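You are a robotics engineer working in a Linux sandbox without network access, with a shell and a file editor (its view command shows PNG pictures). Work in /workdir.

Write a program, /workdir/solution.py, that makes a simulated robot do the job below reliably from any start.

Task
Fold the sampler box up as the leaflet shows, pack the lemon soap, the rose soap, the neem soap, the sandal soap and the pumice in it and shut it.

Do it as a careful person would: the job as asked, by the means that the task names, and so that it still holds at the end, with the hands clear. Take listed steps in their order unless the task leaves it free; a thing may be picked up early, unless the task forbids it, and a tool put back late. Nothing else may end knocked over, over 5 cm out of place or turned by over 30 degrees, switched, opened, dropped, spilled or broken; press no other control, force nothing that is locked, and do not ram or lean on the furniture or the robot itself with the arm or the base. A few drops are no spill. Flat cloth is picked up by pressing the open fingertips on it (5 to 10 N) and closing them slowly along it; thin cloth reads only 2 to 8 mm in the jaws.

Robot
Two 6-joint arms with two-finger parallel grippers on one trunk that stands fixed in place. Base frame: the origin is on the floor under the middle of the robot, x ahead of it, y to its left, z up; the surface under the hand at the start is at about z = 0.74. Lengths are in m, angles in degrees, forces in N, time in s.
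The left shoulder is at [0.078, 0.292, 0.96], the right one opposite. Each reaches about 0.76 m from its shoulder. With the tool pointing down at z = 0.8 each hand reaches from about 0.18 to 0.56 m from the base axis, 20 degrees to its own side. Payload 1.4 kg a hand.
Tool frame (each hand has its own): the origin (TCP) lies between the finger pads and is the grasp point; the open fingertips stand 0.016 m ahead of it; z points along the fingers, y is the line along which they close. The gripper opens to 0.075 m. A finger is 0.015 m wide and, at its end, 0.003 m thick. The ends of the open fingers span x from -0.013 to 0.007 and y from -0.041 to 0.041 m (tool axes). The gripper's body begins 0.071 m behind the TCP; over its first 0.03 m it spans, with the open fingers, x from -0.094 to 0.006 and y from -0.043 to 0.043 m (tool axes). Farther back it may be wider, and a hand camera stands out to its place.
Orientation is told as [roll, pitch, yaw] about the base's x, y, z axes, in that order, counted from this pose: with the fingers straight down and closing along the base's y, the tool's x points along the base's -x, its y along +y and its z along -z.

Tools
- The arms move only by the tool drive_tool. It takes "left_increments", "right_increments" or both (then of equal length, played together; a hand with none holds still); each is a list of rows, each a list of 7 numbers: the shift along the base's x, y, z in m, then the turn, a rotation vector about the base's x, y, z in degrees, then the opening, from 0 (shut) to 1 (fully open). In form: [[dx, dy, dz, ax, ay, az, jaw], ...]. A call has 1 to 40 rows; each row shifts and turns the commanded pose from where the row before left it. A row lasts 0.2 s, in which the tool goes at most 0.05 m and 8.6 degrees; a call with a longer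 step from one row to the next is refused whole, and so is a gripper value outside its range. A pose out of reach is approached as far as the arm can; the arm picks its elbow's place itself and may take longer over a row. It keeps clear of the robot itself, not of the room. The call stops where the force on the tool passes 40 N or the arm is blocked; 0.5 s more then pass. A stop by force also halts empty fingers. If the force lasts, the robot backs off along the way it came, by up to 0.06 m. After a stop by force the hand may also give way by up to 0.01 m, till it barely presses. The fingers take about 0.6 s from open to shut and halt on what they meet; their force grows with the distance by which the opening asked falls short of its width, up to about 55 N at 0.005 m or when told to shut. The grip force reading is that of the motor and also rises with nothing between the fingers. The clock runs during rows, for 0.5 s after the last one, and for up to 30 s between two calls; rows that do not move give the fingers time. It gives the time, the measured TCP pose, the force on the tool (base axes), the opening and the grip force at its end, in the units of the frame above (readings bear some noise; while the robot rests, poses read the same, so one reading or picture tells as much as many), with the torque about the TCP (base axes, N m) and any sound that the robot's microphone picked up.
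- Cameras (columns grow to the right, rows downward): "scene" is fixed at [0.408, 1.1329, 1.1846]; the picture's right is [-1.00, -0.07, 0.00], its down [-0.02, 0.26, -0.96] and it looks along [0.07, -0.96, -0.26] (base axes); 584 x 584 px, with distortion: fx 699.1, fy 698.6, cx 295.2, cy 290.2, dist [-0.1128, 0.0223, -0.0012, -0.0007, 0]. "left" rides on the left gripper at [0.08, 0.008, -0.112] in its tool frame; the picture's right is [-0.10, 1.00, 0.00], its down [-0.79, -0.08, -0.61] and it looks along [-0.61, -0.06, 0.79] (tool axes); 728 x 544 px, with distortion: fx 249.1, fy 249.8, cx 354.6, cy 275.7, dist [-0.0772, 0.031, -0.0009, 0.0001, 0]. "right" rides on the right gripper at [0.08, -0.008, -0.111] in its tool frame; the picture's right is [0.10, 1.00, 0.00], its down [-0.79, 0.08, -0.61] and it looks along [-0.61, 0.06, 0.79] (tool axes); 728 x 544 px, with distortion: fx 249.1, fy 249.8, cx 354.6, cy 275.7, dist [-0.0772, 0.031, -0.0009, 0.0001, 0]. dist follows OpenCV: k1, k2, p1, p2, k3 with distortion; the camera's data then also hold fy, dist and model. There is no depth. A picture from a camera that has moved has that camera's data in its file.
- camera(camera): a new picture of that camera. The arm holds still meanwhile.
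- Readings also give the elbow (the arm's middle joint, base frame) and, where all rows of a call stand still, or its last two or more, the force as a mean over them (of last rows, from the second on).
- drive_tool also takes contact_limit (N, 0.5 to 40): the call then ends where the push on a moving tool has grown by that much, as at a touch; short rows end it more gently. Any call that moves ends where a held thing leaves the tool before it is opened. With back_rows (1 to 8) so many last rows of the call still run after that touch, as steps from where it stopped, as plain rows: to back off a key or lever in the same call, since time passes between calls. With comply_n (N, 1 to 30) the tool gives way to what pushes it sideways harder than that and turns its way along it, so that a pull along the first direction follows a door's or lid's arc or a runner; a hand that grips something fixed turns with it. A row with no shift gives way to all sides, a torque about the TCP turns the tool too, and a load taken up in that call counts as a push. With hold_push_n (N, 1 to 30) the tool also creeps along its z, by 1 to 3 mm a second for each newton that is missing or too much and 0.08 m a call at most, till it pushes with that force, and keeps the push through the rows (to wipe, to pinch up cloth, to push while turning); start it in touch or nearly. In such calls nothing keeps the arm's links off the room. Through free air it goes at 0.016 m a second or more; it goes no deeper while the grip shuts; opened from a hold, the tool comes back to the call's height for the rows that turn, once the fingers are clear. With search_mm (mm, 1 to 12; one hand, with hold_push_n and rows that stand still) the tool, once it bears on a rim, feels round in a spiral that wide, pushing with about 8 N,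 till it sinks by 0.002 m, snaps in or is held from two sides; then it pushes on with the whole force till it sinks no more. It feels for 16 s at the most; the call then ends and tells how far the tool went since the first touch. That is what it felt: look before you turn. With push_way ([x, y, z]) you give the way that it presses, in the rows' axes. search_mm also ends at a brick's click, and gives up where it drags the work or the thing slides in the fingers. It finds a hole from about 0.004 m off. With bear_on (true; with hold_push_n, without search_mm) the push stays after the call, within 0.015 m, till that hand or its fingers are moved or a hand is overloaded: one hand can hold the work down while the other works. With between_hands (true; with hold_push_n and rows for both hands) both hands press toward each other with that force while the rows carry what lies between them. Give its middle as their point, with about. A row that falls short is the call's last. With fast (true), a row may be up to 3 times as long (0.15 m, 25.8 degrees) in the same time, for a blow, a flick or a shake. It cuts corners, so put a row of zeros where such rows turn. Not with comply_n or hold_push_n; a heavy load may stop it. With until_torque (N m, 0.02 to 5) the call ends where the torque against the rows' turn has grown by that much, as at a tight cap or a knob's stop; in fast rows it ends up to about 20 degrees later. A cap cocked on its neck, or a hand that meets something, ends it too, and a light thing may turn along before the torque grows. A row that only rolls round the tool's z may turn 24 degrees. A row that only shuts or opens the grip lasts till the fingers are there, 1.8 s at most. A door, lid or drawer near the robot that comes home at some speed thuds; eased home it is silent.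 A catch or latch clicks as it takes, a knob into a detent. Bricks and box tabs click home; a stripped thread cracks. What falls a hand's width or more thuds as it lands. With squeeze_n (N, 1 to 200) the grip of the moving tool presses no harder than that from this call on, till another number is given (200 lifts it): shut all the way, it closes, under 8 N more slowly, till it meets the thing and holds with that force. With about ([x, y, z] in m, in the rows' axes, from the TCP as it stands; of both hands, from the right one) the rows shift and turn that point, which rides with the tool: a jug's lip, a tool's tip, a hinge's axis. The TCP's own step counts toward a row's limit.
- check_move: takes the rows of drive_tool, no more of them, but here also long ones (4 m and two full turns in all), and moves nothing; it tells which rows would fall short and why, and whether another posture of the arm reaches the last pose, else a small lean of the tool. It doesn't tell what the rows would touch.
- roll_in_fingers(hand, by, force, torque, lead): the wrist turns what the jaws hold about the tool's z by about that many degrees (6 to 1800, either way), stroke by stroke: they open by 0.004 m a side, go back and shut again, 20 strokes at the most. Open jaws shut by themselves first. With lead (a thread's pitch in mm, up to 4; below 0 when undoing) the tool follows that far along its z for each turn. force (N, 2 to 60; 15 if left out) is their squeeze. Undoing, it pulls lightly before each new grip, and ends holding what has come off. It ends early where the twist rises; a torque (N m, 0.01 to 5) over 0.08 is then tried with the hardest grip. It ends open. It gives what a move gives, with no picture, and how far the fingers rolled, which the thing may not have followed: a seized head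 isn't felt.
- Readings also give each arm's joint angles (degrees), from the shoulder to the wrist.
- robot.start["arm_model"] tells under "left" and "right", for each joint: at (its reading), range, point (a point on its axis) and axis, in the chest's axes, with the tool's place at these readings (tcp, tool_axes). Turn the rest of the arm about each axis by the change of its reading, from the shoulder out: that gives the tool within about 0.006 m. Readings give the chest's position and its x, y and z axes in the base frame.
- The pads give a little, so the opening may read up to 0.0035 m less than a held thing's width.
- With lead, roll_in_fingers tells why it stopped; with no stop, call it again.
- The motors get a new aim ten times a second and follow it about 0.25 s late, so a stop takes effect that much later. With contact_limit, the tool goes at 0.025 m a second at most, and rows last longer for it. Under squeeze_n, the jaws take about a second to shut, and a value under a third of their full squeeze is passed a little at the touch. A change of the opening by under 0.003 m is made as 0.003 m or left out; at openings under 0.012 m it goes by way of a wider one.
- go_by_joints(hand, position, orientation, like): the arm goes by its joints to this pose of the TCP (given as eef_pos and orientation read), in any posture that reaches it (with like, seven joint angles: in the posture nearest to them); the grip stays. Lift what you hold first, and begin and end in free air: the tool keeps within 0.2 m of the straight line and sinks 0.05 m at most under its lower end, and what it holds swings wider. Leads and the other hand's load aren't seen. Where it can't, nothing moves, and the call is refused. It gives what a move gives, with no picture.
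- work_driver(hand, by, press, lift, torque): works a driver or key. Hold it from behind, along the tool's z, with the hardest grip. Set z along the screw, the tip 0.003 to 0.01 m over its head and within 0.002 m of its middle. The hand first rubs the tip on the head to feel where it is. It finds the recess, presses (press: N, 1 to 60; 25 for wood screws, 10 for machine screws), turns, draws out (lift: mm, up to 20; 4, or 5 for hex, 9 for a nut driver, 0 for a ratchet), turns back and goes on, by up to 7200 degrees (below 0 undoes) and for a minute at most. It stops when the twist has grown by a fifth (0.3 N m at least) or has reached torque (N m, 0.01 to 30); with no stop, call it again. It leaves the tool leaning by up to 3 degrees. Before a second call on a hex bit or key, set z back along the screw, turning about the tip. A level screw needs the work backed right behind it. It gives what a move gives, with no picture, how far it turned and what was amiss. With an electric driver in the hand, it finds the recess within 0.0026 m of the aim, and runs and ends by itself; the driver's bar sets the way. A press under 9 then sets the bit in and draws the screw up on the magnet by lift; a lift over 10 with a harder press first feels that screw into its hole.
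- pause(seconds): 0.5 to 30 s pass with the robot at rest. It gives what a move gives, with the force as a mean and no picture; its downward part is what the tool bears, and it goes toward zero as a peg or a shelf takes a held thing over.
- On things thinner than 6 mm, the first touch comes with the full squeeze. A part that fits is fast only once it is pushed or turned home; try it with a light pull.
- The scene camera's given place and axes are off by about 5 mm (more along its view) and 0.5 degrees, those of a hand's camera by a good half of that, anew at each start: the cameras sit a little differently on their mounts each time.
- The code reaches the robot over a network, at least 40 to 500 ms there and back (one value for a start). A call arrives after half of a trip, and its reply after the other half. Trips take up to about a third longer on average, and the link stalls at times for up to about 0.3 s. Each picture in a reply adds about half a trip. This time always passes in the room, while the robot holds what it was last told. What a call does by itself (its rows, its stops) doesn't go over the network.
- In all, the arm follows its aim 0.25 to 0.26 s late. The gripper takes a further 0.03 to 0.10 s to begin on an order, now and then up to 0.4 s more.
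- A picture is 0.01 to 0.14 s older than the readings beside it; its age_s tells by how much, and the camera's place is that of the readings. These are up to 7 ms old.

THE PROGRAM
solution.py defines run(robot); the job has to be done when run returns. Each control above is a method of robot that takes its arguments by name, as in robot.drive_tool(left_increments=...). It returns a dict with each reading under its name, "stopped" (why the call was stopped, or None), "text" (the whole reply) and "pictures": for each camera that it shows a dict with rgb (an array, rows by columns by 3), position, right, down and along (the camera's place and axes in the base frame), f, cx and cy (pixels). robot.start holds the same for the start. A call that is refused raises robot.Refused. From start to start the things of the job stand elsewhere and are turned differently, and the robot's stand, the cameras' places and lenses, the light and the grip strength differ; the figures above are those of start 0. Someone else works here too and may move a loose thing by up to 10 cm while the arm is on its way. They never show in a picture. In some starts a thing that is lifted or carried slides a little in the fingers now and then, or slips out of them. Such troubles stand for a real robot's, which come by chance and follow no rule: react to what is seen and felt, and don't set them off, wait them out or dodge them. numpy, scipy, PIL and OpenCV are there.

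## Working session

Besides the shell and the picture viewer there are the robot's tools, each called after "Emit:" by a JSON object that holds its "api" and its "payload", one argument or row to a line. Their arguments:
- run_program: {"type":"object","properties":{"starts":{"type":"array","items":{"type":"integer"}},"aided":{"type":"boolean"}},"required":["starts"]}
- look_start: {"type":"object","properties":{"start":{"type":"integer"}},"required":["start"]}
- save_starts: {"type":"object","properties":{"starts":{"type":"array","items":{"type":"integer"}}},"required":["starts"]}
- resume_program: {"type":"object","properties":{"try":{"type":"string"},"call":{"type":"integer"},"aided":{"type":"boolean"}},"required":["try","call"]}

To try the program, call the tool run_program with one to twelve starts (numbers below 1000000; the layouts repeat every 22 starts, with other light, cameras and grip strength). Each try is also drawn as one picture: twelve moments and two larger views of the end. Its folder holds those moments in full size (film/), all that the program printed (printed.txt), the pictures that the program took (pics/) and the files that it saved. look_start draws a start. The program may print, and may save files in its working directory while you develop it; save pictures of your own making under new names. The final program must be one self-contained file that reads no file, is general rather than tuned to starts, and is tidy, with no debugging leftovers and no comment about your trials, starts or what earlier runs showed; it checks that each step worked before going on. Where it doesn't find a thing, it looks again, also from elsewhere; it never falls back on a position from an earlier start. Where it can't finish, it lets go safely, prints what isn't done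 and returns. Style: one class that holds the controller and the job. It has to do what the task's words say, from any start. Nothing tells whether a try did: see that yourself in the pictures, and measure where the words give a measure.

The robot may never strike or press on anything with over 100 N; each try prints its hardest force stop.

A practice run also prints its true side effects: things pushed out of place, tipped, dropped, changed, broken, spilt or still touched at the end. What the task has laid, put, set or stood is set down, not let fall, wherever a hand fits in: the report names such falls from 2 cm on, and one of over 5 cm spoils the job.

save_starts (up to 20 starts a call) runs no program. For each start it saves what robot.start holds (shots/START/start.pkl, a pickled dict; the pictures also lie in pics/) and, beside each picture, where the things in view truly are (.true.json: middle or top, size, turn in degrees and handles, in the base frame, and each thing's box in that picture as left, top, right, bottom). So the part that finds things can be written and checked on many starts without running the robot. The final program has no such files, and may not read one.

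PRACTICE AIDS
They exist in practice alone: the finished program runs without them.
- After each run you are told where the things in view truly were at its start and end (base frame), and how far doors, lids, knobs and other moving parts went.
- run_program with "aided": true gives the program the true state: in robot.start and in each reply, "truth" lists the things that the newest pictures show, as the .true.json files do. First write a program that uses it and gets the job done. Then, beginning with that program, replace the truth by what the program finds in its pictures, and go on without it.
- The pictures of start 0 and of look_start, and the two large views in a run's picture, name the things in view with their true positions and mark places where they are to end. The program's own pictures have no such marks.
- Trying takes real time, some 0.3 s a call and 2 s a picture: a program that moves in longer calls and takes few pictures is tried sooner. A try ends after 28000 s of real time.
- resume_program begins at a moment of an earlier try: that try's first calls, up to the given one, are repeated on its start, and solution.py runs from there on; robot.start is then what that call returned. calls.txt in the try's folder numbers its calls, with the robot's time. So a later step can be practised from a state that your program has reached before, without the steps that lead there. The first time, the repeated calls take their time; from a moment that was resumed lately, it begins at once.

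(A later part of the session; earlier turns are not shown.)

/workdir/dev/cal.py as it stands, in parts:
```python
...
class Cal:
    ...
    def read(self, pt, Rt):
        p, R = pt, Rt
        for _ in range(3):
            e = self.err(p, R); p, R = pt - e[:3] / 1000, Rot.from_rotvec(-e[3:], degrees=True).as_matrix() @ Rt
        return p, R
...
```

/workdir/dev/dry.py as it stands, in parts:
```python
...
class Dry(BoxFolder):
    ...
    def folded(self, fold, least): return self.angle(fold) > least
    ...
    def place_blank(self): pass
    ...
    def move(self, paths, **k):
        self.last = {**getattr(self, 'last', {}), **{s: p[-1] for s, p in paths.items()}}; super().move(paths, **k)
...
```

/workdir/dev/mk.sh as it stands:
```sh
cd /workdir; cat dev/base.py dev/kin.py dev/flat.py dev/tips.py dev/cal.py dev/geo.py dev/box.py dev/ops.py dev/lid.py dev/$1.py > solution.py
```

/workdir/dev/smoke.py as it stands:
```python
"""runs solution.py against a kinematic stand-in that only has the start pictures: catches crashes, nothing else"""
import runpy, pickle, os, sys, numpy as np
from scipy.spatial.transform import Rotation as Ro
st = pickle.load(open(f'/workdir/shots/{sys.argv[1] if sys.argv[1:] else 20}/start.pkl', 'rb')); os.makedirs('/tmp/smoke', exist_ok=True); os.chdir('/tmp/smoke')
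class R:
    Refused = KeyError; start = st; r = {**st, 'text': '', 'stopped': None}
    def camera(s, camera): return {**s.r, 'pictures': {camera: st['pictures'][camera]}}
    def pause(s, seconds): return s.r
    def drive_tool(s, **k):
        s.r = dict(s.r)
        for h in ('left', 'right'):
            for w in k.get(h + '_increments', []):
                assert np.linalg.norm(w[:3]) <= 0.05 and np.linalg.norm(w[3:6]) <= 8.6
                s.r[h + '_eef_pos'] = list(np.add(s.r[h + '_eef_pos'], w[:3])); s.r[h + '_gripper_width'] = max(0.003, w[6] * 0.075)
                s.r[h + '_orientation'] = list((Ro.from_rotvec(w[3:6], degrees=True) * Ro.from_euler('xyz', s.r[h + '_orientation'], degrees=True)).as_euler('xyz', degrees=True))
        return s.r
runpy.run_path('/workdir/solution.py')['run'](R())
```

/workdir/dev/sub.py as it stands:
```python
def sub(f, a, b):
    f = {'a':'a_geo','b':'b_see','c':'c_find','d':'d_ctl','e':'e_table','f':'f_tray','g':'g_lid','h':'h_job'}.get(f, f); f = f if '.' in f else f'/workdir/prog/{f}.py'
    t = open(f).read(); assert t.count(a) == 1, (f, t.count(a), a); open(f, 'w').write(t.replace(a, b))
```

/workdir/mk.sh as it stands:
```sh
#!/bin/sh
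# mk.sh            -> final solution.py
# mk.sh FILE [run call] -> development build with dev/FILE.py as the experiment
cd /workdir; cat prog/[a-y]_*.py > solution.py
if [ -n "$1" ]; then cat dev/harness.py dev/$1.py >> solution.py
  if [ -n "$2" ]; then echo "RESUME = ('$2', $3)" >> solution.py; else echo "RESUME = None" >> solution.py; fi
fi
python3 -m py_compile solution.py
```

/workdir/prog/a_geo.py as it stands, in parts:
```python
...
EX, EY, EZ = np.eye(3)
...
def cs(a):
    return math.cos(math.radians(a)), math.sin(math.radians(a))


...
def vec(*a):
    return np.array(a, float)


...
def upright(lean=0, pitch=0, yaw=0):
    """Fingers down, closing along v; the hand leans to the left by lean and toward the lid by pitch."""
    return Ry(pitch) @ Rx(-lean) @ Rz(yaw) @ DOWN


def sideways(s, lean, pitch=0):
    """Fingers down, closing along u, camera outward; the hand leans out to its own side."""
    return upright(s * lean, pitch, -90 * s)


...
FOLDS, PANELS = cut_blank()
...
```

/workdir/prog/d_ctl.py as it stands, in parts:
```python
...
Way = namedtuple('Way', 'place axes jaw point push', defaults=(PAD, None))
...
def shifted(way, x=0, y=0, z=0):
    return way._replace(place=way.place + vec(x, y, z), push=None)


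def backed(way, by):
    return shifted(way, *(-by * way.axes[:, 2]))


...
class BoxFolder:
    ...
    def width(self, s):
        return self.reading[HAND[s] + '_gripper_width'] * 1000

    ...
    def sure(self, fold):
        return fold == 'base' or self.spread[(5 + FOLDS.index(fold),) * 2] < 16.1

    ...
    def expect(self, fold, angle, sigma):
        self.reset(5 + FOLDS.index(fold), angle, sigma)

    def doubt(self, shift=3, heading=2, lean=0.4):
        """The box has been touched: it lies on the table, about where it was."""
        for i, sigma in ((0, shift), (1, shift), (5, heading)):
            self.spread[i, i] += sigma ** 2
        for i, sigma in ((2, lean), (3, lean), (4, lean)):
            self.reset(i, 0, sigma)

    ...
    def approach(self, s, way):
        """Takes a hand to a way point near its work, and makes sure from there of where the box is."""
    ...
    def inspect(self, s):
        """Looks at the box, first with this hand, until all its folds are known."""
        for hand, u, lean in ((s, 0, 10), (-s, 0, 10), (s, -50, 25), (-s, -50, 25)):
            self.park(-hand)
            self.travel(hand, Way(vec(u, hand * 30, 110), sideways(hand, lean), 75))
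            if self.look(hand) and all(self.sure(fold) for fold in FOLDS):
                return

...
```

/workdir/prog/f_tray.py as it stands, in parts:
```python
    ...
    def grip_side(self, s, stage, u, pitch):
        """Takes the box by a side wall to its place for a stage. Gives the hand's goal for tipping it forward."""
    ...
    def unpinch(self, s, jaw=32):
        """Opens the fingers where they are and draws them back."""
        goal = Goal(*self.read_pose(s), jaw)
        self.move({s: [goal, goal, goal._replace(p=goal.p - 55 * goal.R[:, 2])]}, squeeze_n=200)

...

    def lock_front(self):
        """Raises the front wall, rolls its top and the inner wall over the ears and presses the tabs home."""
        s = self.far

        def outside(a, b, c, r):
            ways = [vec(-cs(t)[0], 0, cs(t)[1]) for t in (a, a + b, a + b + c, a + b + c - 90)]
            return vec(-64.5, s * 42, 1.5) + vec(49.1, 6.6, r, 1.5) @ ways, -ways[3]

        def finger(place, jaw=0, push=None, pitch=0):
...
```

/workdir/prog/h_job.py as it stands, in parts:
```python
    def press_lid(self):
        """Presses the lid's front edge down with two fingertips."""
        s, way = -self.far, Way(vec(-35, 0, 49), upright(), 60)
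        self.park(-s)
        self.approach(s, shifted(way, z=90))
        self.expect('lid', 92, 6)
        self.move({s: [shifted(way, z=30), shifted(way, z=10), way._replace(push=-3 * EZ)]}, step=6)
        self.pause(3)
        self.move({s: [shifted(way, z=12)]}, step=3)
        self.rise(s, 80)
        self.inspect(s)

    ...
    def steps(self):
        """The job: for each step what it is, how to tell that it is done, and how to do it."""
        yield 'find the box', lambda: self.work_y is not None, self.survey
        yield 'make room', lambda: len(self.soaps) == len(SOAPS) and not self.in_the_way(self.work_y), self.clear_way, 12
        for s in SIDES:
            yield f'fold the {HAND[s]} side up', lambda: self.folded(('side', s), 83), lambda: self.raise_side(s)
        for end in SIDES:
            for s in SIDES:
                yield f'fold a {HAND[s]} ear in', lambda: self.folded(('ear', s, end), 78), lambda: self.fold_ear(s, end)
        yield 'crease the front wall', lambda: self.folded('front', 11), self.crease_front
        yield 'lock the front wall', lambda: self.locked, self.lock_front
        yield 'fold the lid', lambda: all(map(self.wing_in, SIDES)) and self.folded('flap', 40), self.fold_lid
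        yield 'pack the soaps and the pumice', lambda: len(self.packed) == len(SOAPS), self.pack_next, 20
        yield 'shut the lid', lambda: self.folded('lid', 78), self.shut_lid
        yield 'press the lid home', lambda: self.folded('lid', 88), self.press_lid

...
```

```bash
cd /workdir && sed -n '239,275p' runs/086_start13/log.txt | cut -c1-200; cat dev/dry.py | head -60; sed -n 140,318p prog/a_geo.py
```

```text
#228 t575 ===== lock the front wall [402,54,0 e-4,-8,-0.6] F52(46) T55(72) I64(105) sl90 fl89 bl92 sr90 fr89 br92
#229 t579 park:4<grip_side:3 r@-116,-299,131 w75.0 F1,-1,0 [402,54,0] F52 T55 I64 sl90 fl89 sr90 fr89 
#230 t584 approach:2<grip_side:4 l@14,82,84 w34.3 F-3,2,1 [402,54,0] F52 T55 I64 sl90 fl89 bl92 fr89 br92 
#231 t584 approach:4<grip_side:4 LOOK left ok 230/260 s5 0.3s [402,54,0 e-4,-8,-0.5] F52(48) T55(69) I64(105) sl90 fl89 bl92 sr90~ fr89 br92
#232 t586 grip_side:5<lock_front:24 l@14,82,23 w34.3 F-1,-1,0 [402,54,0] F52 T55 I64 sl90 fl89 bl92 fr89 br92 
#233 t588 pinch:1<grip_side:6 l@14,82,23 w2.0 F0,-0,0 [401,54,-1] F52 T55 I64 sl90 fl89 bl92 fr89 br92 
#234 t589 grip_side:10<lock_front:24 l@14,82,23 w2.0 F2,-1,3 [400,54,-1] F52 T55 I64 sl90 fl89 bl92 fr89 br92 
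#235 t590 lock_front:25 l@15,82,21 w2.0 F0,-1,12 [400,54,0] F52 T55 I64 sl90 fl89 bl92 fr89 br92 
#236 t593 approach:2<lock_front:33 r@-119,-40,113 w0.0 F0,-1,1 [400,54,0] F52 T55 I64 sl90 fl89 bl92 fr89 br92 
#237 t593 approach:4<lock_front:33 LOOK right ok 228/252 s4 0.1s [400,54,0 e-1,-8,-0.4] F52(49) T55(68) I64(105) sl90 fl89 bl92 sr90~ fr89 br92
#238 t596 lock_front:36 r@-109,-40,76 w0.0 F0,-1,0 [400,54,0] F52 T55 I64 sl90 fl89 bl92 sr90 fr89 
#239 t600 lock_front:37 r@-39,-42,85 w0.0 F-0,-2,-0 [400,54,0] F52 T55 I64 sl90 fl89 bl92 sr90 fr89 
#240 t604 lock_front:39 r@-56,-45,41 w47.5 F-1,-0,2 [401,55,0] F23 T77 I85 sl90 fl102 bl92 sr89 fr101 
#241 t608 lock_front:40 r@-50,-40,29 w33.0 F-2,-1,0 [401,55,0] F26 T77 I92 sl90 fl101 bl92 sr88 fr101 br92 
#242 t609 lock_front:44 r@-53,-40,15 w30.0 F0,0,2 [401,55,0] F33 T84 I96 sl90 fl98 bl92 sr88 fr98 br92 
#243 t611 lock_front:47 r@-55,-40,13 w15.0 F2,2,0 [401,55,0] F35 T82 I96 sl90 fl99 bl92 sr87 fr99 br92 
#244 t613 lock_front:47 r@-60,-42,13 w2.5 F-1,0,0 [402,55,1] F24 T78 I102 sl91 fl92 bl92 sr87 fr92 
#245 t615 lock_front:47 r@-60,-42,13 w2.0 F-1,-1,-0 [402,55,1] F24 T78 I102 sl91 fl92 bl92 sr87 fr92 
#246 t618 lock_front:48 r@-61,-43,10 w2.0 F2,2,15 [402,55,1] F25 T77 I104 sl90 fl92 bl92 sr88 fr92 
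#247 t620 lock_front:50 r@-61,-42,9 w2.5 F1,3,10 [402,55,1] F26 T77 I104 sl90 fl92 bl92 sr89 fr92 
#248 t621 lock_front:50 r@-61,-42,7 w2.7 F-0,1,9 [402,55,1] F34 T80 I104 sl90 fl92 bl92 sr92 fr92 
#249 t623 lock_front:50 r@-61,-42,7 w2.7 F-0,1,12 [402,55,1] F34 T80 I104 sl90 fl92 bl92 sr92 fr92 
#250 t624 lock_front:50 r@-61,-42,6 w3.0 F0,1,13 [402,55,1] F36 T80 I104 sl90 fl91 bl92 sr92 fr92 
#251 t626 lock_front:58 r@-63,-41,91 w29.5 F-1,0,-0 [400,56,0] F36 T79 I99 sl90 fl100 bl92 sr89 fr100 
#252 t628 unpinch:3<lock_front:59 l@24,83,73 w32.0 F1,-1,1 [400,56,0] F36 T79 I99 sl91 fl100 bl90 sr89 fr100 
#253 t632 park:4<inspect:3 l@-125,277,132 w74.7 F1,0,0 [400,56,0] F36 T79 I99 sl91 fl100 bl90 sr89 fr100 br92 
#254 t635 inspect:4<lock_front:61 r@0,-33,110 w75.0 F0,-1,0 [400,56,0] F36 T79 I99 sl91 fl100 bl90 sr89 fr100 br92 
#255 t635 inspect:5<lock_front:61 LOOK right ok 217/245 s4 0.2s [400,56,0 e-3,-8,-0.8] F36(85?) T79(72) I99(105) sl91 fl100(91) bl90 sr89 fr100(89) br92
#256 t639 park:4<inspect:3 r@-115,-300,132 w75.0 F0,0,0 [400,56,0] F36 T79 I99 sl91 fl100 sr89 fr100 
#257 t642 inspect:4<lock_front:61 l@1,28,112 w74.7 F-2,1,0 [400,56,0] F36 T79 I99 sl91 fl100 bl90 sr89 fr100 br92 
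#258 t642 inspect:5<lock_front:61 LOOK left ok 212/245 s6 0.2s [400,56,0 e-3,-8,-0.6] F36(85?) T79(72) I99(105) sl91 fl100(91) bl90 sr89 fr100(89) br92
#259 t645 park:4<inspect:3 l@-122,276,136 w74.7 F1,1,-0 [400,56,0] F36 T79 I99 sl91 fl100 sr89 fr100 
#260 t648 inspect:4<lock_front:61 r@-48,-33,108 w75.0 F0,-0,0 [400,56,0] F36 T79 I99 sl91 fl100 bl90 sr89 fr100 br92 
#261 t648 inspect:5<lock_front:61 LOOK right ok 298/344 s9 0.3s [400,56,0 e-3,-8,-0.6] F36 T79(74) I99(105) sl91 fl100(91) bl90 sr89 fr100(89) br92
#262 t652 park:4 r@-112,-300,132 w75.0 F-1,0,-0 [400,56,0] F36 T79 I99 sl91 fl100 sr89 fr100 
#263 t653 park:4 r@-116,-296,134 w75.0 F2,-0,0 [400,56,0] F36 T79 I99 sl91 fl100 sr89 fr100 
#263 t653 END [400,56,0 e-3,-8,-0.6] F36 T79(74) I99(105) sl91 fl100(91) bl90~ sr89 fr100(89) br92~
"""offline rehearsal of the real program: reach and clearances. usage: dry.py x0 y0 [heading]"""
exec(open('/workdir/dev/off.py').read())
def reading(P, J):
    r = {'text': '', 'stopped': None}
    for s in SIDES:
        r[HAND[s] + '_eef_pos'] = (P[s][0] + TABLE) / 1000; r[HAND[s] + '_orientation'] = Rotation.from_matrix(P[s][1] @ DOWN).as_euler('xyz', degrees=True); r[HAND[s] + '_gripper_width'] = max(J[s], 3) / 1000
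    return r
class DryRobot:
    def __init__(r):
        r.P = {s: (vec(300, s * 200, 220), DOWN) for s in SIDES}; r.J = {s: 75 for s in SIDES}; r.start = reading(r.P, r.J); r.stats = {}; r.t = 0; r.low = []
    def pause(r, seconds): r.t += seconds; return reading(r.P, r.J)
    def drive_tool(r, left_increments=None, right_increments=None, **k):
        rows = {s: v for s, v in ((1, left_increments), (-1, right_increments)) if v}; f = sys._getframe(1); names = []
        while f: names.append((f.f_code.co_name, f.f_lineno, ','.join(str(f.f_locals[k]) for k in ('s', 'end') if k in f.f_locals and f.f_code.co_name in OPS))); f = f.f_back
        free = any(n == 'travel' for n, *_ in names); op = next((a for a in names if a[0] in OPS), ('?', 0, '')); S = r.stats.setdefault(op[0] + (f' {op[2]} {op[1] - OPS.get(op[0], 0)}' if FINE else ''), {})
        def worst(key, v, tag=''):
            if v < S.get(key, (1e9,))[0]: S[key] = (v, f"{op[1] - OPS.get(op[0], 0)}{'t' * free}{tag}")
        for i in range(len(next(iter(rows.values())))):
            r.t += 0.2
            for s in rows: w = np.array(rows[s][i]); r.P[s] = (r.P[s][0] + w[:3] * 1000, turn(w[3:6]) @ r.P[s][1]); r.J[s] = w[6] * 75
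            A = {}
            for s in SIDES:
                q, m = inverse(s, *r.P[s]); A[s] = arm_solids(s, q, *r.P[s], r.J[s])
                if s in rows:
                    worst('reach', m, HAND[s][0] + 'J%d' % (1 + np.minimum(q - JOINT_LOW, JOINT_HIGH - q).argmin())); worst('beam', clearance(A[s], [BEAM], 60), HAND[s][0]); p = np.vstack(A[s][10:]); worst('low', p[:, 2].min(), HAND[s][0])
                    p = np.vstack(A[s]); r.low += list(p[p[:, 2] < 45])
                    if free: worst('box', clearance(A[s], box_solids(r.B.state), 30), HAND[s][0])
            g = clearance(A[1], A[-1], 70); worst('arms', g, pair(A[1], A[-1]) if g < min(60, S.get('arms', (60,))[0]) else '')
        r.t += 0.6; return reading(r.P, r.J)
OPS = {n: getattr(BoxFolder, n).__code__.co_firstlineno for n in 'raise_side fold_ear crease_front lock_front take_lid fold_wing hand_over fold_flap shut_lid inspect'.split()}
_wl = within_limits
def within_limits(s, goal, point):
    g = _wl(s, goal, point); f = sys._getframe(1); names = []
    while f: names.append((f.f_code.co_name, f.f_lineno)); f = f.f_back
    op = next((a for a in names if a[0] in OPS), None)
    if op and not any(n in ('travel', 'unpinch', 'rise', 'unhold') for n, _ in names):
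        t = -np.linalg.norm(turn_of(g.R @ goal.R.T)); S = LAST[0].stats.setdefault(op[0] + (f' {s} {op[1] - OPS[op[0]]}' if FINE else ''), {})
        if t < S.get('tilt', (0,))[0]: S['tilt'] = (t, f'{op[1] - OPS[op[0]]}{HAND[s][0]}')
    return g
LAST = [None]
class Dry(BoxFolder):
    def look(self, s): self.spread = np.minimum(self.spread, 1); return True
    def folded(self, fold, least): return self.angle(fold) > least
    def pushing(self, s, goal, force, point=PAD): return super().pushing(s, goal, force if PUSH else None, point)
    def place_blank(self): pass
    def stage_x(self, stage, y): return self.state[0]
    def pinch(self, s, way): self.move({s: [way._replace(jaw=0)]})
    def move(self, paths, **k):
        self.last = {**getattr(self, 'last', {}), **{s: p[-1] for s, p in paths.items()}}; super().move(paths, **k)
    def tip(self, s, point=PAD): w = self.last[s]; return w.place + w.axes @ (point - w.point)
FINE = os.environ.get('FINE'); PUSH = os.environ.get('PUSH', '0') == '1'
PARTS = ['f'] * 10 + ['body', 'motor', 'boom', 'cam', 'J5', 'link', 'fore']
def pair(A, B): g, a, b = min((gap(x, y), a, b) for x, a in zip(A, PARTS) for y, b in zip(B, PARTS)); return f':{a}/{b}'
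def rehearse(x, y, h=0, far=None, only=None):
    R = LAST[0] = DryRobot(); B = R.B = Dry(R); B.state[[0, 1, 5]] = x, y, h; B.reframe(); B.near_edge = float(os.environ.get('EDGE', 200)); B.work_y = y; B.far = far or (1 if y < 0 else -1)
    def go(f, *a):
        try: f(*a)
        except RuntimeError as e: R.stats.setdefault(f.__name__, {})['ERR'] = (0, str(e))
    def put(**k):
        for n, v in k.items(): B.state[5 + AB.index(n)] = v
    k = (out * out + up * up - upper * upper - lower * lower) / (2 * upper * lower)
    bend = math.acos(max(-1, min(1, k)))
    q2 = math.degrees(math.atan2(out, up) - math.atan2(lower * math.sin(bend), upper + lower * math.cos(bend)))
    q3 = math.degrees(bend + math.atan2(60, 245))
    q = vec(-s * heading, q2, q3, pitch - q2 - q3, 90 - s * sway, -s * roll)
    stretch = math.degrees(bend) - 15 if k < 1 else -15 - 300 * (k - 1)
    return q, min((q - JOINT_LOW).min(), (JOINT_HIGH - q).min(), stretch)


def jacobian(s, q, point):
    """The shift of a point of the tool, per radian of each joint, and each joint's axis."""
    places, (R1, _, _, R4, _, R6) = chain(s, q)
    axes = np.array([-s * EZ, R1[:, 1], R1[:, 1], R1[:, 1], -s * R4[:, 0], -s * R6[:, 2]])
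    return np.cross(axes, places[5] + R6 @ (FLANGE_TO_TCP + point) - places), axes


def error_modes(s, q):
    """How the tool's true pose may differ from its reading: joint offsets, the arm's and the tool's mounting."""
    p, R = forward(s, q)
    shifts, axes = jacobian(s, q, np.zeros(3))
    joints = np.c_[np.radians(shifts), axes] * vec(1.5, 1.5, 1.5, 4, 4, 4)[:, None]
    lean = np.c_[np.radians(np.cross([EX, EY], p - vec(60, 300 * s, 180))), [EX, EY]] * 0.7
    return np.vstack([joints, lean, 8 * np.eye(3, 6), block_diag(R.T, 0.4 * R.T)]).T


def finger_solids(jaw):
    solids = []
    for s in SIDES:
        for pair in zip(FINGER, FINGER[1:]):
            solids.append(np.array([[x, s * (jaw / 2 + y), z] for z, a, b, t in pair for x in (a, b) for y in (0, t)]))
        solids.append(cuboid((-94, 6), (s * jaw / 2, s * (jaw / 2 + 24)), (-56, -72)))
    return solids


def finger_points(jaw, sides=SIDES, length=72):
    """Points along the edges of the fingers, from their tips."""
    zs = np.arange(16, 16 - length - 1, -2.0)
    table = np.array(FINGER[::-1])
    a, b, t = [np.interp(zs, table[:, 0], column) for column in table.T[1:]]
    return np.vstack([np.c_[x, s * (jaw / 2 + y), zs - 16] for s in sides for x in (a, b) for y in (0 * t, t)])


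def foremost(points, direction):
    """The point that leads in a direction, evened out where several do."""
    along = points @ direction
    weight = np.exp((along - along.max()) / 0.8)
    return weight @ points / weight.sum()


def lowest_tip(R):
    """The point of the shut fingertips that meets a level top first."""
    return TIP + foremost(finger_points(0, length=0), -R[2])


def arm_solids(s, q, p, R, jaw):
    """The gripper at pose p, R and the links of its arm."""
    places, axes = chain(s, q)
    links = [places[4] + WRIST_MOTOR @ axes[3].T, places[3] + WRIST_LINK @ axes[3].T, places[2] + FOREARM @ axes[2].T]
    return [p + part @ R.T for part in finger_solids(jaw) + GRIPPER] + links


def upright(lean=0, pitch=0, yaw=0):
    """Fingers down, closing along v; the hand leans to the left by lean and toward the lid by pitch."""
    return Ry(pitch) @ Rx(-lean) @ Rz(yaw) @ DOWN


def sideways(s, lean, pitch=0):
    """Fingers down, closing along u, camera outward; the hand leans out to its own side."""
    return upright(s * lean, pitch, -90 * s)


# ---------------------------------------------------------------- the box

def mirrored(half):
    return half + [(u, -v) for u, v in half[::-1]]


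def cut_blank():
    """Each panel: its parent, a point of its crease, the way from there into the panel, its flat outline."""
    panels = {
        'base': (None, (0, 0), (0, 0), mirrored([(-64.5, 81.5), (64.5, 81.5)])),
        'front': ('base', (-64.5, 0), (-1, 0), mirrored([(-113.6, 83), (-64.5, 83)])),
        'top': ('front', (-113.6, 0), (-1, 0), mirrored([(-120.2, 79.3), (-113.6, 79.3)])),
        'inner': ('top', (-120.2, 0), (-1, 0),
                  mirrored([(-166, 28), (-169, 29), (-169, 62), (-166, 63), (-166, 76.5), (-120.2, 79.3)])),
        'back': ('base', (64.5, 0), (1, 0), mirrored([(64.5, 82), (113.7, 82)])),
        'lid': ('back', (113.7, 0), (1, 0), mirrored([(113.7, 77), (232.9, 77)])),
        'flap': ('lid', (232.9, 0), (1, 0), mirrored([(232.9, 71.5), (273, 60)]))}
    side = [(-61, 81.5), (-61, 130.5), (61, 130.5), (61, 81.5)]
    ears = {-1: [(-119.5, 85.5), (-119.5, 119), (-100, 129), (-61, 129), (-61, 85.5)],
            1: [(61, 85.5), (61, 128), (97.5, 128), (117, 118), (117, 85.5)]}
    wing = [(119, 77), (122, 87), (129, 96), (139, 104), (151, 111), (164, 117.3), (210, 117.3), (225, 77)]
    for s in SIDES:
        panels['side', s] = ('base', (0, s * 81.5), (0, s), [(u, s * v) for u, v in side[::s]])
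        for end, ear in ears.items():
            panels['ear', s, end] = (('side', s), (end * 61, 0), (end, 0), [(u, s * v) for u, v in ear[::s]])
        panels['wing', s] = ('lid', (0, s * 77), (0, s), [(u, s * v) for u, v in wing[::s]])
    keys = list(panels)
    return keys, [SimpleNamespace(parent=keys.index(parent or 'base'), crease=vec(*at, 1.5),
                                  axis=vec(way[1], -way[0], 0), outline=np.array(outline, float))
                  for parent, at, way, outline in panels.values()]


def carried_by():
    """Tells for panel i and crease k whether folding k moves i."""
    moves = np.eye(len(PANELS), dtype=bool)
    for i, panel in enumerate(PANELS):
        moves[i] |= moves[panel.parent]
    return moves


def edge_samples():
    """Points along the panels' edges, halfway through the card; cut tells a cut edge from a crease."""
    rows = []
    for i, panel in enumerate(PANELS):
        creases = [p for k, p in enumerate(PANELS) if k and (k == i or p.parent == i)]
        for a, b in zip(panel.outline, np.roll(panel.outline, -1, 0)):
            length, along = np.linalg.norm(b - a), unit(b - a)
            cut = not any(abs(np.cross(p.axis, vec(*a, 1.5) - p.crease)[2]) + abs(np.cross(p.axis, vec(*along, 0))[2])
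                          < 0.01 for p in creases)
            if length > 8:
                for d in np.linspace(2.5, length - 2.5, int(length / 5) + 1):
                    rows.append([i, cut, length, *(a + d * along), 1.5, *along, 0, -along[1], along[0], 0])
    rows = np.array(rows)
    return SimpleNamespace(panel=rows[:, 0].astype(int), cut=rows[:, 1] > 0, length=rows[:, 2],
                           point=rows[:, 3:6], along=rows[:, 6:9], out=rows[:, 9:12])


def bounding_planes():
    """Each panel as twelve planes: a point p lies inside where normal . p <= offset for all of them."""
    planes = []
    for panel in PANELS:
        hull = cv2.convexHull(panel.outline.astype(np.float32))[:, 0].astype(float)
        along = unit(np.roll(hull, -1, 0) - hull)
        rows = [[t[1], -t[0], 0, t[1] * p[0] - t[0] * p[1]] for p, t in zip(hull, along)] + [[0, 0, 1, 3]]
        planes.append(rows + [[0, 0, -1, 0]] * (12 - len(rows)))
    planes = np.array(planes)
    return planes[..., :3], planes[..., 3]


FOLDS, PANELS = cut_blank()
CARRIED = carried_by()
EDGES = edge_samples()
NORMALS, OFFSETS = bounding_planes()
SLABS = [np.array([[u, v, z] for u, v in panel.outline for z in (0, 3)]) for panel in PANELS]


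def panel_frames(state):
    """Axes and origins that take each flat panel to its place. state: x, y, z, roll, pitch, heading, the folds."""
    axes, origins = [Rz(state[5]) @ Ry(state[4]) @ Rx(state[3])], [state[:3]]
    for panel, angle in zip(PANELS[1:], state[6:]):
        R = axes[panel.parent] @ turn(panel.axis * angle)
        origins.append(origins[panel.parent] + (axes[panel.parent] - R) @ panel.crease)
        axes.append(R)
    return np.array(axes), np.array(origins)


def box_solids(state):
    return [origin + slab @ R.T for slab, R, origin in zip(SLABS, *panel_frames(state))]


def first_hit(frames, eye, points):
    """How far toward each point (1: at the point) a ray from the eye first meets the card; inf where it doesn't."""
    axes, origins = frames
    normals = NORMALS @ axes.transpose(0, 2, 1)
    room = (OFFSETS - (normals @ (eye - origins)[:, :, None])[..., 0]).astype(np.float32)
    rate = normals.astype(np.float32) @ (points - eye).T.astype(np.float32) + np.float32(1e-9)
    t = room[:, :, None] / rate
    enter, leave = np.where(rate < 0, t, 0).max(1), np.where(rate > 0, t, np.inf).min(1)
    return np.where(enter < leave, enter, np.inf).min(0)


def lid_frame(back, lid, tipped=0):
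    """The lid's crease and axes in the box's axes, with the tray tipped over its front edge."""
    edge = vec(-66, 0, 1.5)
    crease = vec(64.5, 0, 1.5) + 49.2 * Ry(-back)[:, 0]
    return edge + Ry(-tipped) @ (crease - edge), Ry(-tipped - back - lid)
```

```bash
cd /workdir && cat dev/sub.py && python3 - <<'E'
import re
p='prog/f_tray.py'; t=open(p).read()
i=t.index('    def lock_front(self):')
new='''    def roll_front(self, s):
        """Raises the front wall and rolls its top and the inner wall over the ears, till both are between the fingers."""
        def outside(a, b, c, r):
            ways = [vec(-cs(t)[0], 0, cs(t)[1]) for t in (a, a + b, a + b + c, a + b + c - 90)]
            return vec(-64.5, s * 42, 1.5) + vec(49.1, 6.6, r, 1.5) @ ways, -ways[3]

        def finger(place, jaw=0, push=None, pitch=0):
            return Way(place, sideways(s, 23, pitch), abs(jaw), vec(3, s * jaw / 2, 16), push)

        def lifting(a, force=2.5):
            place, inward = outside(a, 0, 0, 45.8)
            place = np.maximum(place - (4.7, 0, 13), (-999, -999, 2))
            return finger(place, 0, force * inward, -np.clip((a - 30) / 2, 0, 10))

        def backing(a):
            place, inward = outside(a, 0, 0, -22)
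            return finger(place, -66, 2.5 * inward, -28)

        def rolling(b, c, pitch, jaw=None, force=4, a=90):
            place, inward = outside(a, max(b, min(top, 40)), c, 33)
            place = place - 2.5 * EX * (b + c < 85)
            return finger(place, (place[0] + 67.5) / cs(pitch)[0] if jaw is None else jaw, force * inward, pitch)

        front, top, curled = min(self.angle('front'), 55), self.angle('top'), self.angle('top') + self.angle('inner') > 80
        angles = front - 8, *np.linspace(front, 60, 4), 70, 80
        if curled:
            path = [backing(a) for a in (front - 15, *angles, 88)]
        else:
            path = [lifting(a) if top < 15 else rolling(0, 5, -20, 0, 2, a) for a in angles] + [rolling(0, 0, -20, 0, 3)]
        self.approach(s, shifted(path[0], -8, 0, 110 - path[0].place[2]))
        for fold, angle, sigma in (('front', 55, 20), ('top', 45, 20), ('inner', 35, 28)):
            self.expect(fold, angle, sigma)
        self.move({s: [shifted(path[0])]})
        self.move({s: path[1:]}, step=6)
        if not curled:
            rows = (15, 5, -24, 0), (28, 9, -28, 30), (40, 12, -28, 62), (55, 17, -28, 62), (65, 20, -28), (80, 25, -22)
            self.move({s: [rolling(*row) for row in rows]}, step=4, swing=4)
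        self.move({s: [rolling(85, 40, -12, None, 5), rolling(85, 55, 0, None, 0)]}, step=4, swing=4)

    def lock_front(self):
        """One hand pinches the inner wall to the front wall, and the other presses it down till its tabs click home."""
        def jaws(u, z, jaw, down=0):
            return Way(vec(u, s * 42, z), sideways(s, 23), jaw, vec(3, 0, 16), (0, 0, -down))

        s = self.far
        top = Way(vec(-60, -s * 50, 53), upright(-s * 20, 5), 0)
        tipping = self.grip_side(-s, 'front', 15, 12)
        self.move({-s: [tipping(0, (0, 0, -15))]}, step=8)
        self.doubt(2, 1)
        self.roll_front(s)
        self.move({s: [jaws(-54, 20, 31), jaws(-54, 11, 31)]}, step=6)
        self.clicks = 0
        for squeeze in (15, 30, 200):
            self.move({s: [jaws(-58, 11, 0)]}, squeeze_n=squeeze)
        if not 6.5 < self.width(s) < 12.5:
            raise RuntimeError('the inner wall has not come down')
        self.move({s: [jaws(-60, 10, 0, 8)]}, step=2)
        for fold, angle, sigma in (('front', 90, 1), ('top', 72, 4), ('inner', 108, 4)):
            self.expect(fold, angle, sigma)
        self.unpinch(-s)
        self.doubt(2, 1)
        self.approach(-s, shifted(top, z=55))
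        self.move({-s: [shifted(top, z=20), shifted(top, z=6)]}, step=15)
        for force, jaw, squeeze in ((10, 0, 200), (18, 0, 8), (18, 12.5, 200), (27, 0, 8), (27, 12.5, 200), (10, 0, 15)):
            if self.clicks < 2:
                self.move({-s: [top._replace(push=-force * EZ)]}, step=2)
                self.move({s: [jaws(-60, 10, jaw, 5)]}, squeeze_n=squeeze)
        self.locked = self.clicks > 0
        for fold, home in (('front', 90), ('top', 81), ('inner', 99)):
            self.expect(fold, *((home, 1.5) if self.locked else (60, 18)))
        for fold in [fold for fold in FOLDS if self.locked and fold[0] in ('side', 'ear')]:
            self.expect(fold, 90, 1.5)
        self.move({-s: [top, shifted(top, z=50)], s: [jaws(-60, 10, 0)]}, squeeze_n=200)
        self.move({s: [jaws(-60, 10, 30), jaws(-60, 10, 30), jaws(-60, 90, 30)]})
        self.doubt(5, 2)
        self.inspect(s)
'''
open(p,'w').write(t[:i]+new)
p='prog/h_job.py'; t=open(p).read()
t=t.replace("""        yield 'shut the lid', lambda: self.folded('lid', 78), self.shut_lid
        yield 'press the lid home', lambda: self.folded('lid', 88), self.press_lid""","""        yield 'shut the lid', lambda: self.lid_down(165), self.shut_lid
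        yield 'press the lid home', lambda: self.lid_down(176), self.press_lid""")
t=t.replace("""
    def press_lid(self):""","""
    def lid_down(self, least):
        return self.sure('back') and self.folded('lid', least - self.angle('back'))

    def press_lid(self):""")
open(p,'w').write(t)
E
sed -n 60,100p dev/dry.py; for a in 398,50,0,front 378,-80,0,front 378,20,0,front; do python3 dev/dry.py $a; done
```

```text
def sub(f, a, b):
    f = {'a':'a_geo','b':'b_see','c':'c_find','d':'d_ctl','e':'e_table','f':'f_tray','g':'g_lid','h':'h_job'}.get(f, f); f = f if '.' in f else f'/workdir/prog/{f}.py'
    t = open(f).read(); assert t.count(a) == 1, (f, t.count(a), a); open(f, 'w').write(t.replace(a, b))
        for n, v in k.items(): B.state[5 + AB.index(n)] = v
    if only in (None, 'tray'):
        for s in SIDES: go(B.raise_side, s)
        for s in SIDES:
            for e in SIDES: go(B.fold_ear, s, e)
    put(sl=90, sr=90, fl=90, fr=90, bl=90, br=90)
    if only in (None, 'front'): go(B.crease_front); go(B.lock_front)
    put(F=90, T=80, I=99)
    if only in (None, 'lid'): go(B.fold_lid)
    put(B=38, L=20, P=56, wl=101, wr=101)
    if only in (None, 'shut'): go(B.shut_lid)
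    return R
def report(R):
    for op, S in R.stats.items():
        t = '  '.join(f'{k} {v:.0f}@{w}' for k, (v, w) in S.items() if v < dict(tilt=-1, reach=0, beam=30, low=40, arms=45, box=10, ERR=1)[k])
        if t: print(f'  {op:18s}', t)
if __name__ == '__main__':
    for a in sys.argv[1:]:
        t0 = time.time(); a = a.split(','); R = rehearse(*map(float, a[:3]), only=a[3] if len(a) > 3 else None); print(a, 'robot %.0f s, cpu %.0f s' % (R.t, time.time() - t0)); report(R)
['398', '50', '0', 'front'] robot 56 s, cpu 1 s
  lock_front         arms 41@11:body/body  ERR 0@the inner wall has not come down
['378', '-80', '0', 'front'] robot 56 s, cpu 1 s
  lock_front         beam 11@10l  arms 41@11:body/body  ERR 0@the inner wall has not come down
['378', '20', '0', 'front'] robot 56 s, cpu 1 s
  lock_front         beam 11@10r  arms 41@11:body/body  ERR 0@the inner wall has not come down
```

```bash
cd /workdir && python3 - <<'E'
exec(open('dev/sub.py').read())
sub('dev/dry.py',"    def place_blank(self): pass","    def width(self, s): return 8.5 if sys._getframe(1).f_code.co_name == 'lock_front' else super().width(s)\n    def place_blank(self): pass")
sub('dev/dry.py',"crease_front lock_front take_lid","crease_front roll_front lock_front take_lid")
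E
for a in 398,50,0,front 378,-80,0,front 378,20,0,front 420,90,0,front; do FINE=1 python3 dev/dry.py $a; done; sh mk.sh x2 && python3 dev/smoke.py 13 2>&1 | tail -3
```

```text
['398', '50', '0', 'front'] robot 81 s, cpu 1 s
  inspect -1 3       arms 14@3t:f/f
  roll_front -1 36   arms 44@36:cam/f
  roll_front -1 37   arms 42@37:body/body
  lock_front -1 11   arms 41@11:body/body
  lock_front -1 14   arms 44@14:body/body
  lock_front -1 20   arms 42@20:cam/J5
  lock_front -1 22   arms 18@22t:body/J5
  lock_front -1 23   arms 25@23:body/body
  lock_front -1 26   arms 23@26:body/body
  lock_front -1 27   arms 23@27:body/body
  lock_front -1 33   arms 23@33:body/body
  lock_front -1 34   arms 18@34:body/f
['378', '-80', '0', 'front'] robot 81 s, cpu 1 s
  inspect 1 3        arms 13@3t:f/f
  roll_front 1 32    beam 11@32l
  roll_front 1 33    beam 14@33l
  roll_front 1 36    arms 44@36:f/cam
  roll_front 1 37    arms 42@37:body/body
  lock_front 1 11    arms 41@11:body/body
  lock_front 1 14    arms 44@14:body/body
  lock_front 1 20    arms 39@20:J5/cam
  lock_front 1 22    arms 15@22t:J5/body
  lock_front 1 23    arms 21@23:J5/body
  lock_front 1 26    arms 23@26:body/body
  lock_front 1 27    arms 23@27:body/body
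  lock_front 1 33    arms 19@33:J5/body
  lock_front 1 34    arms 18@34:f/body
['378', '20', '0', 'front'] robot 80 s, cpu 1 s
  inspect -1 3       arms 14@3t:f/f
  roll_front -1 32   beam 11@32r
  roll_front -1 33   beam 14@33r
  roll_front -1 36   arms 44@36:cam/f
  roll_front -1 37   arms 42@37:body/body
  lock_front -1 11   arms 41@11:body/body
  lock_front -1 14   arms 44@14:body/body
  lock_front -1 20   arms 44@20:cam/J5
  lock_front -1 22   arms 18@22t:body/J5
  lock_front -1 23   arms 25@23:body/body
  lock_front -1 26   arms 23@26:body/body
  lock_front -1 27   arms 23@27:body/body
  lock_front -1 33   arms 23@33:body/body
  lock_front -1 34   arms 18@34:body/f
['420', '90', '0', 'front'] robot 83 s, cpu 1 s
  inspect -1 3       arms 14@3t:f/f
  roll_front -1 36   arms 44@36:cam/f
  roll_front -1 37   arms 42@37:body/body
  lock_front -1 11   arms 41@11:body/body
  lock_front -1 14   arms 44@14:body/body
  lock_front -1 20   arms 41@20:cam/J5
  lock_front -1 22   arms 18@22t:body/J5
  lock_front -1 23   arms 25@23:body/J5
  lock_front -1 26   arms 23@26:body/body
  lock_front -1 27   arms 23@27:body/body
  lock_front -1 33   arms 23@33:body/J5
  lock_front -1 34   arms 18@34:body/f
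Trouble while trying to fold the left side up: the box does not slide to its place
Trouble while trying to fold the left side up: the box does not slide to its place
Not done: I could not fold the left side up, nor what comes after that.
```

```bash
cd /workdir && python3 - <<'E'
exec(open('dev/sub.py').read())
sub('f',"top = Way(vec(-60, -s * 50, 53), upright(-s * 20, 5), 0)","top = Way(vec(-60, -s * 58, 53), upright(-s * 29, 5), 0, vec(-2, -s * 2.5, 16))")
sub('f',"self.approach(-s, shifted(top, z=55))","self.approach(-s, backed(top, 60))")
sub('f',"self.move({-s: [shifted(top, z=20), shifted(top, z=6)]}, step=15)","self.move({-s: [backed(top, 20), shifted(top, z=6)]}, step=15)")
sub('f',"self.move({-s: [top, shifted(top, z=50)], s:","self.move({-s: [top, backed(top, 80)], s:")
E
for a in 398,50,0,front 378,-80,0,front 420,90,0,front 378,20,0,front; do FINE=1 python3 dev/dry.py $a | grep -v 'arms 4'; done; sh mk.sh x2
```

```text
['398', '50', '0', 'front'] robot 81 s, cpu 1 s
['378', '-80', '0', 'front'] robot 81 s, cpu 1 s
  roll_front 1 32    beam 11@32l
  roll_front 1 33    beam 14@33l
  lock_front 1 20    arms 39@20:J5/cam
['420', '90', '0', 'front'] robot 83 s, cpu 1 s
['378', '20', '0', 'front'] robot 81 s, cpu 1 s
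  roll_front -1 32   beam 11@32r
  roll_front -1 33   beam 14@33r
```

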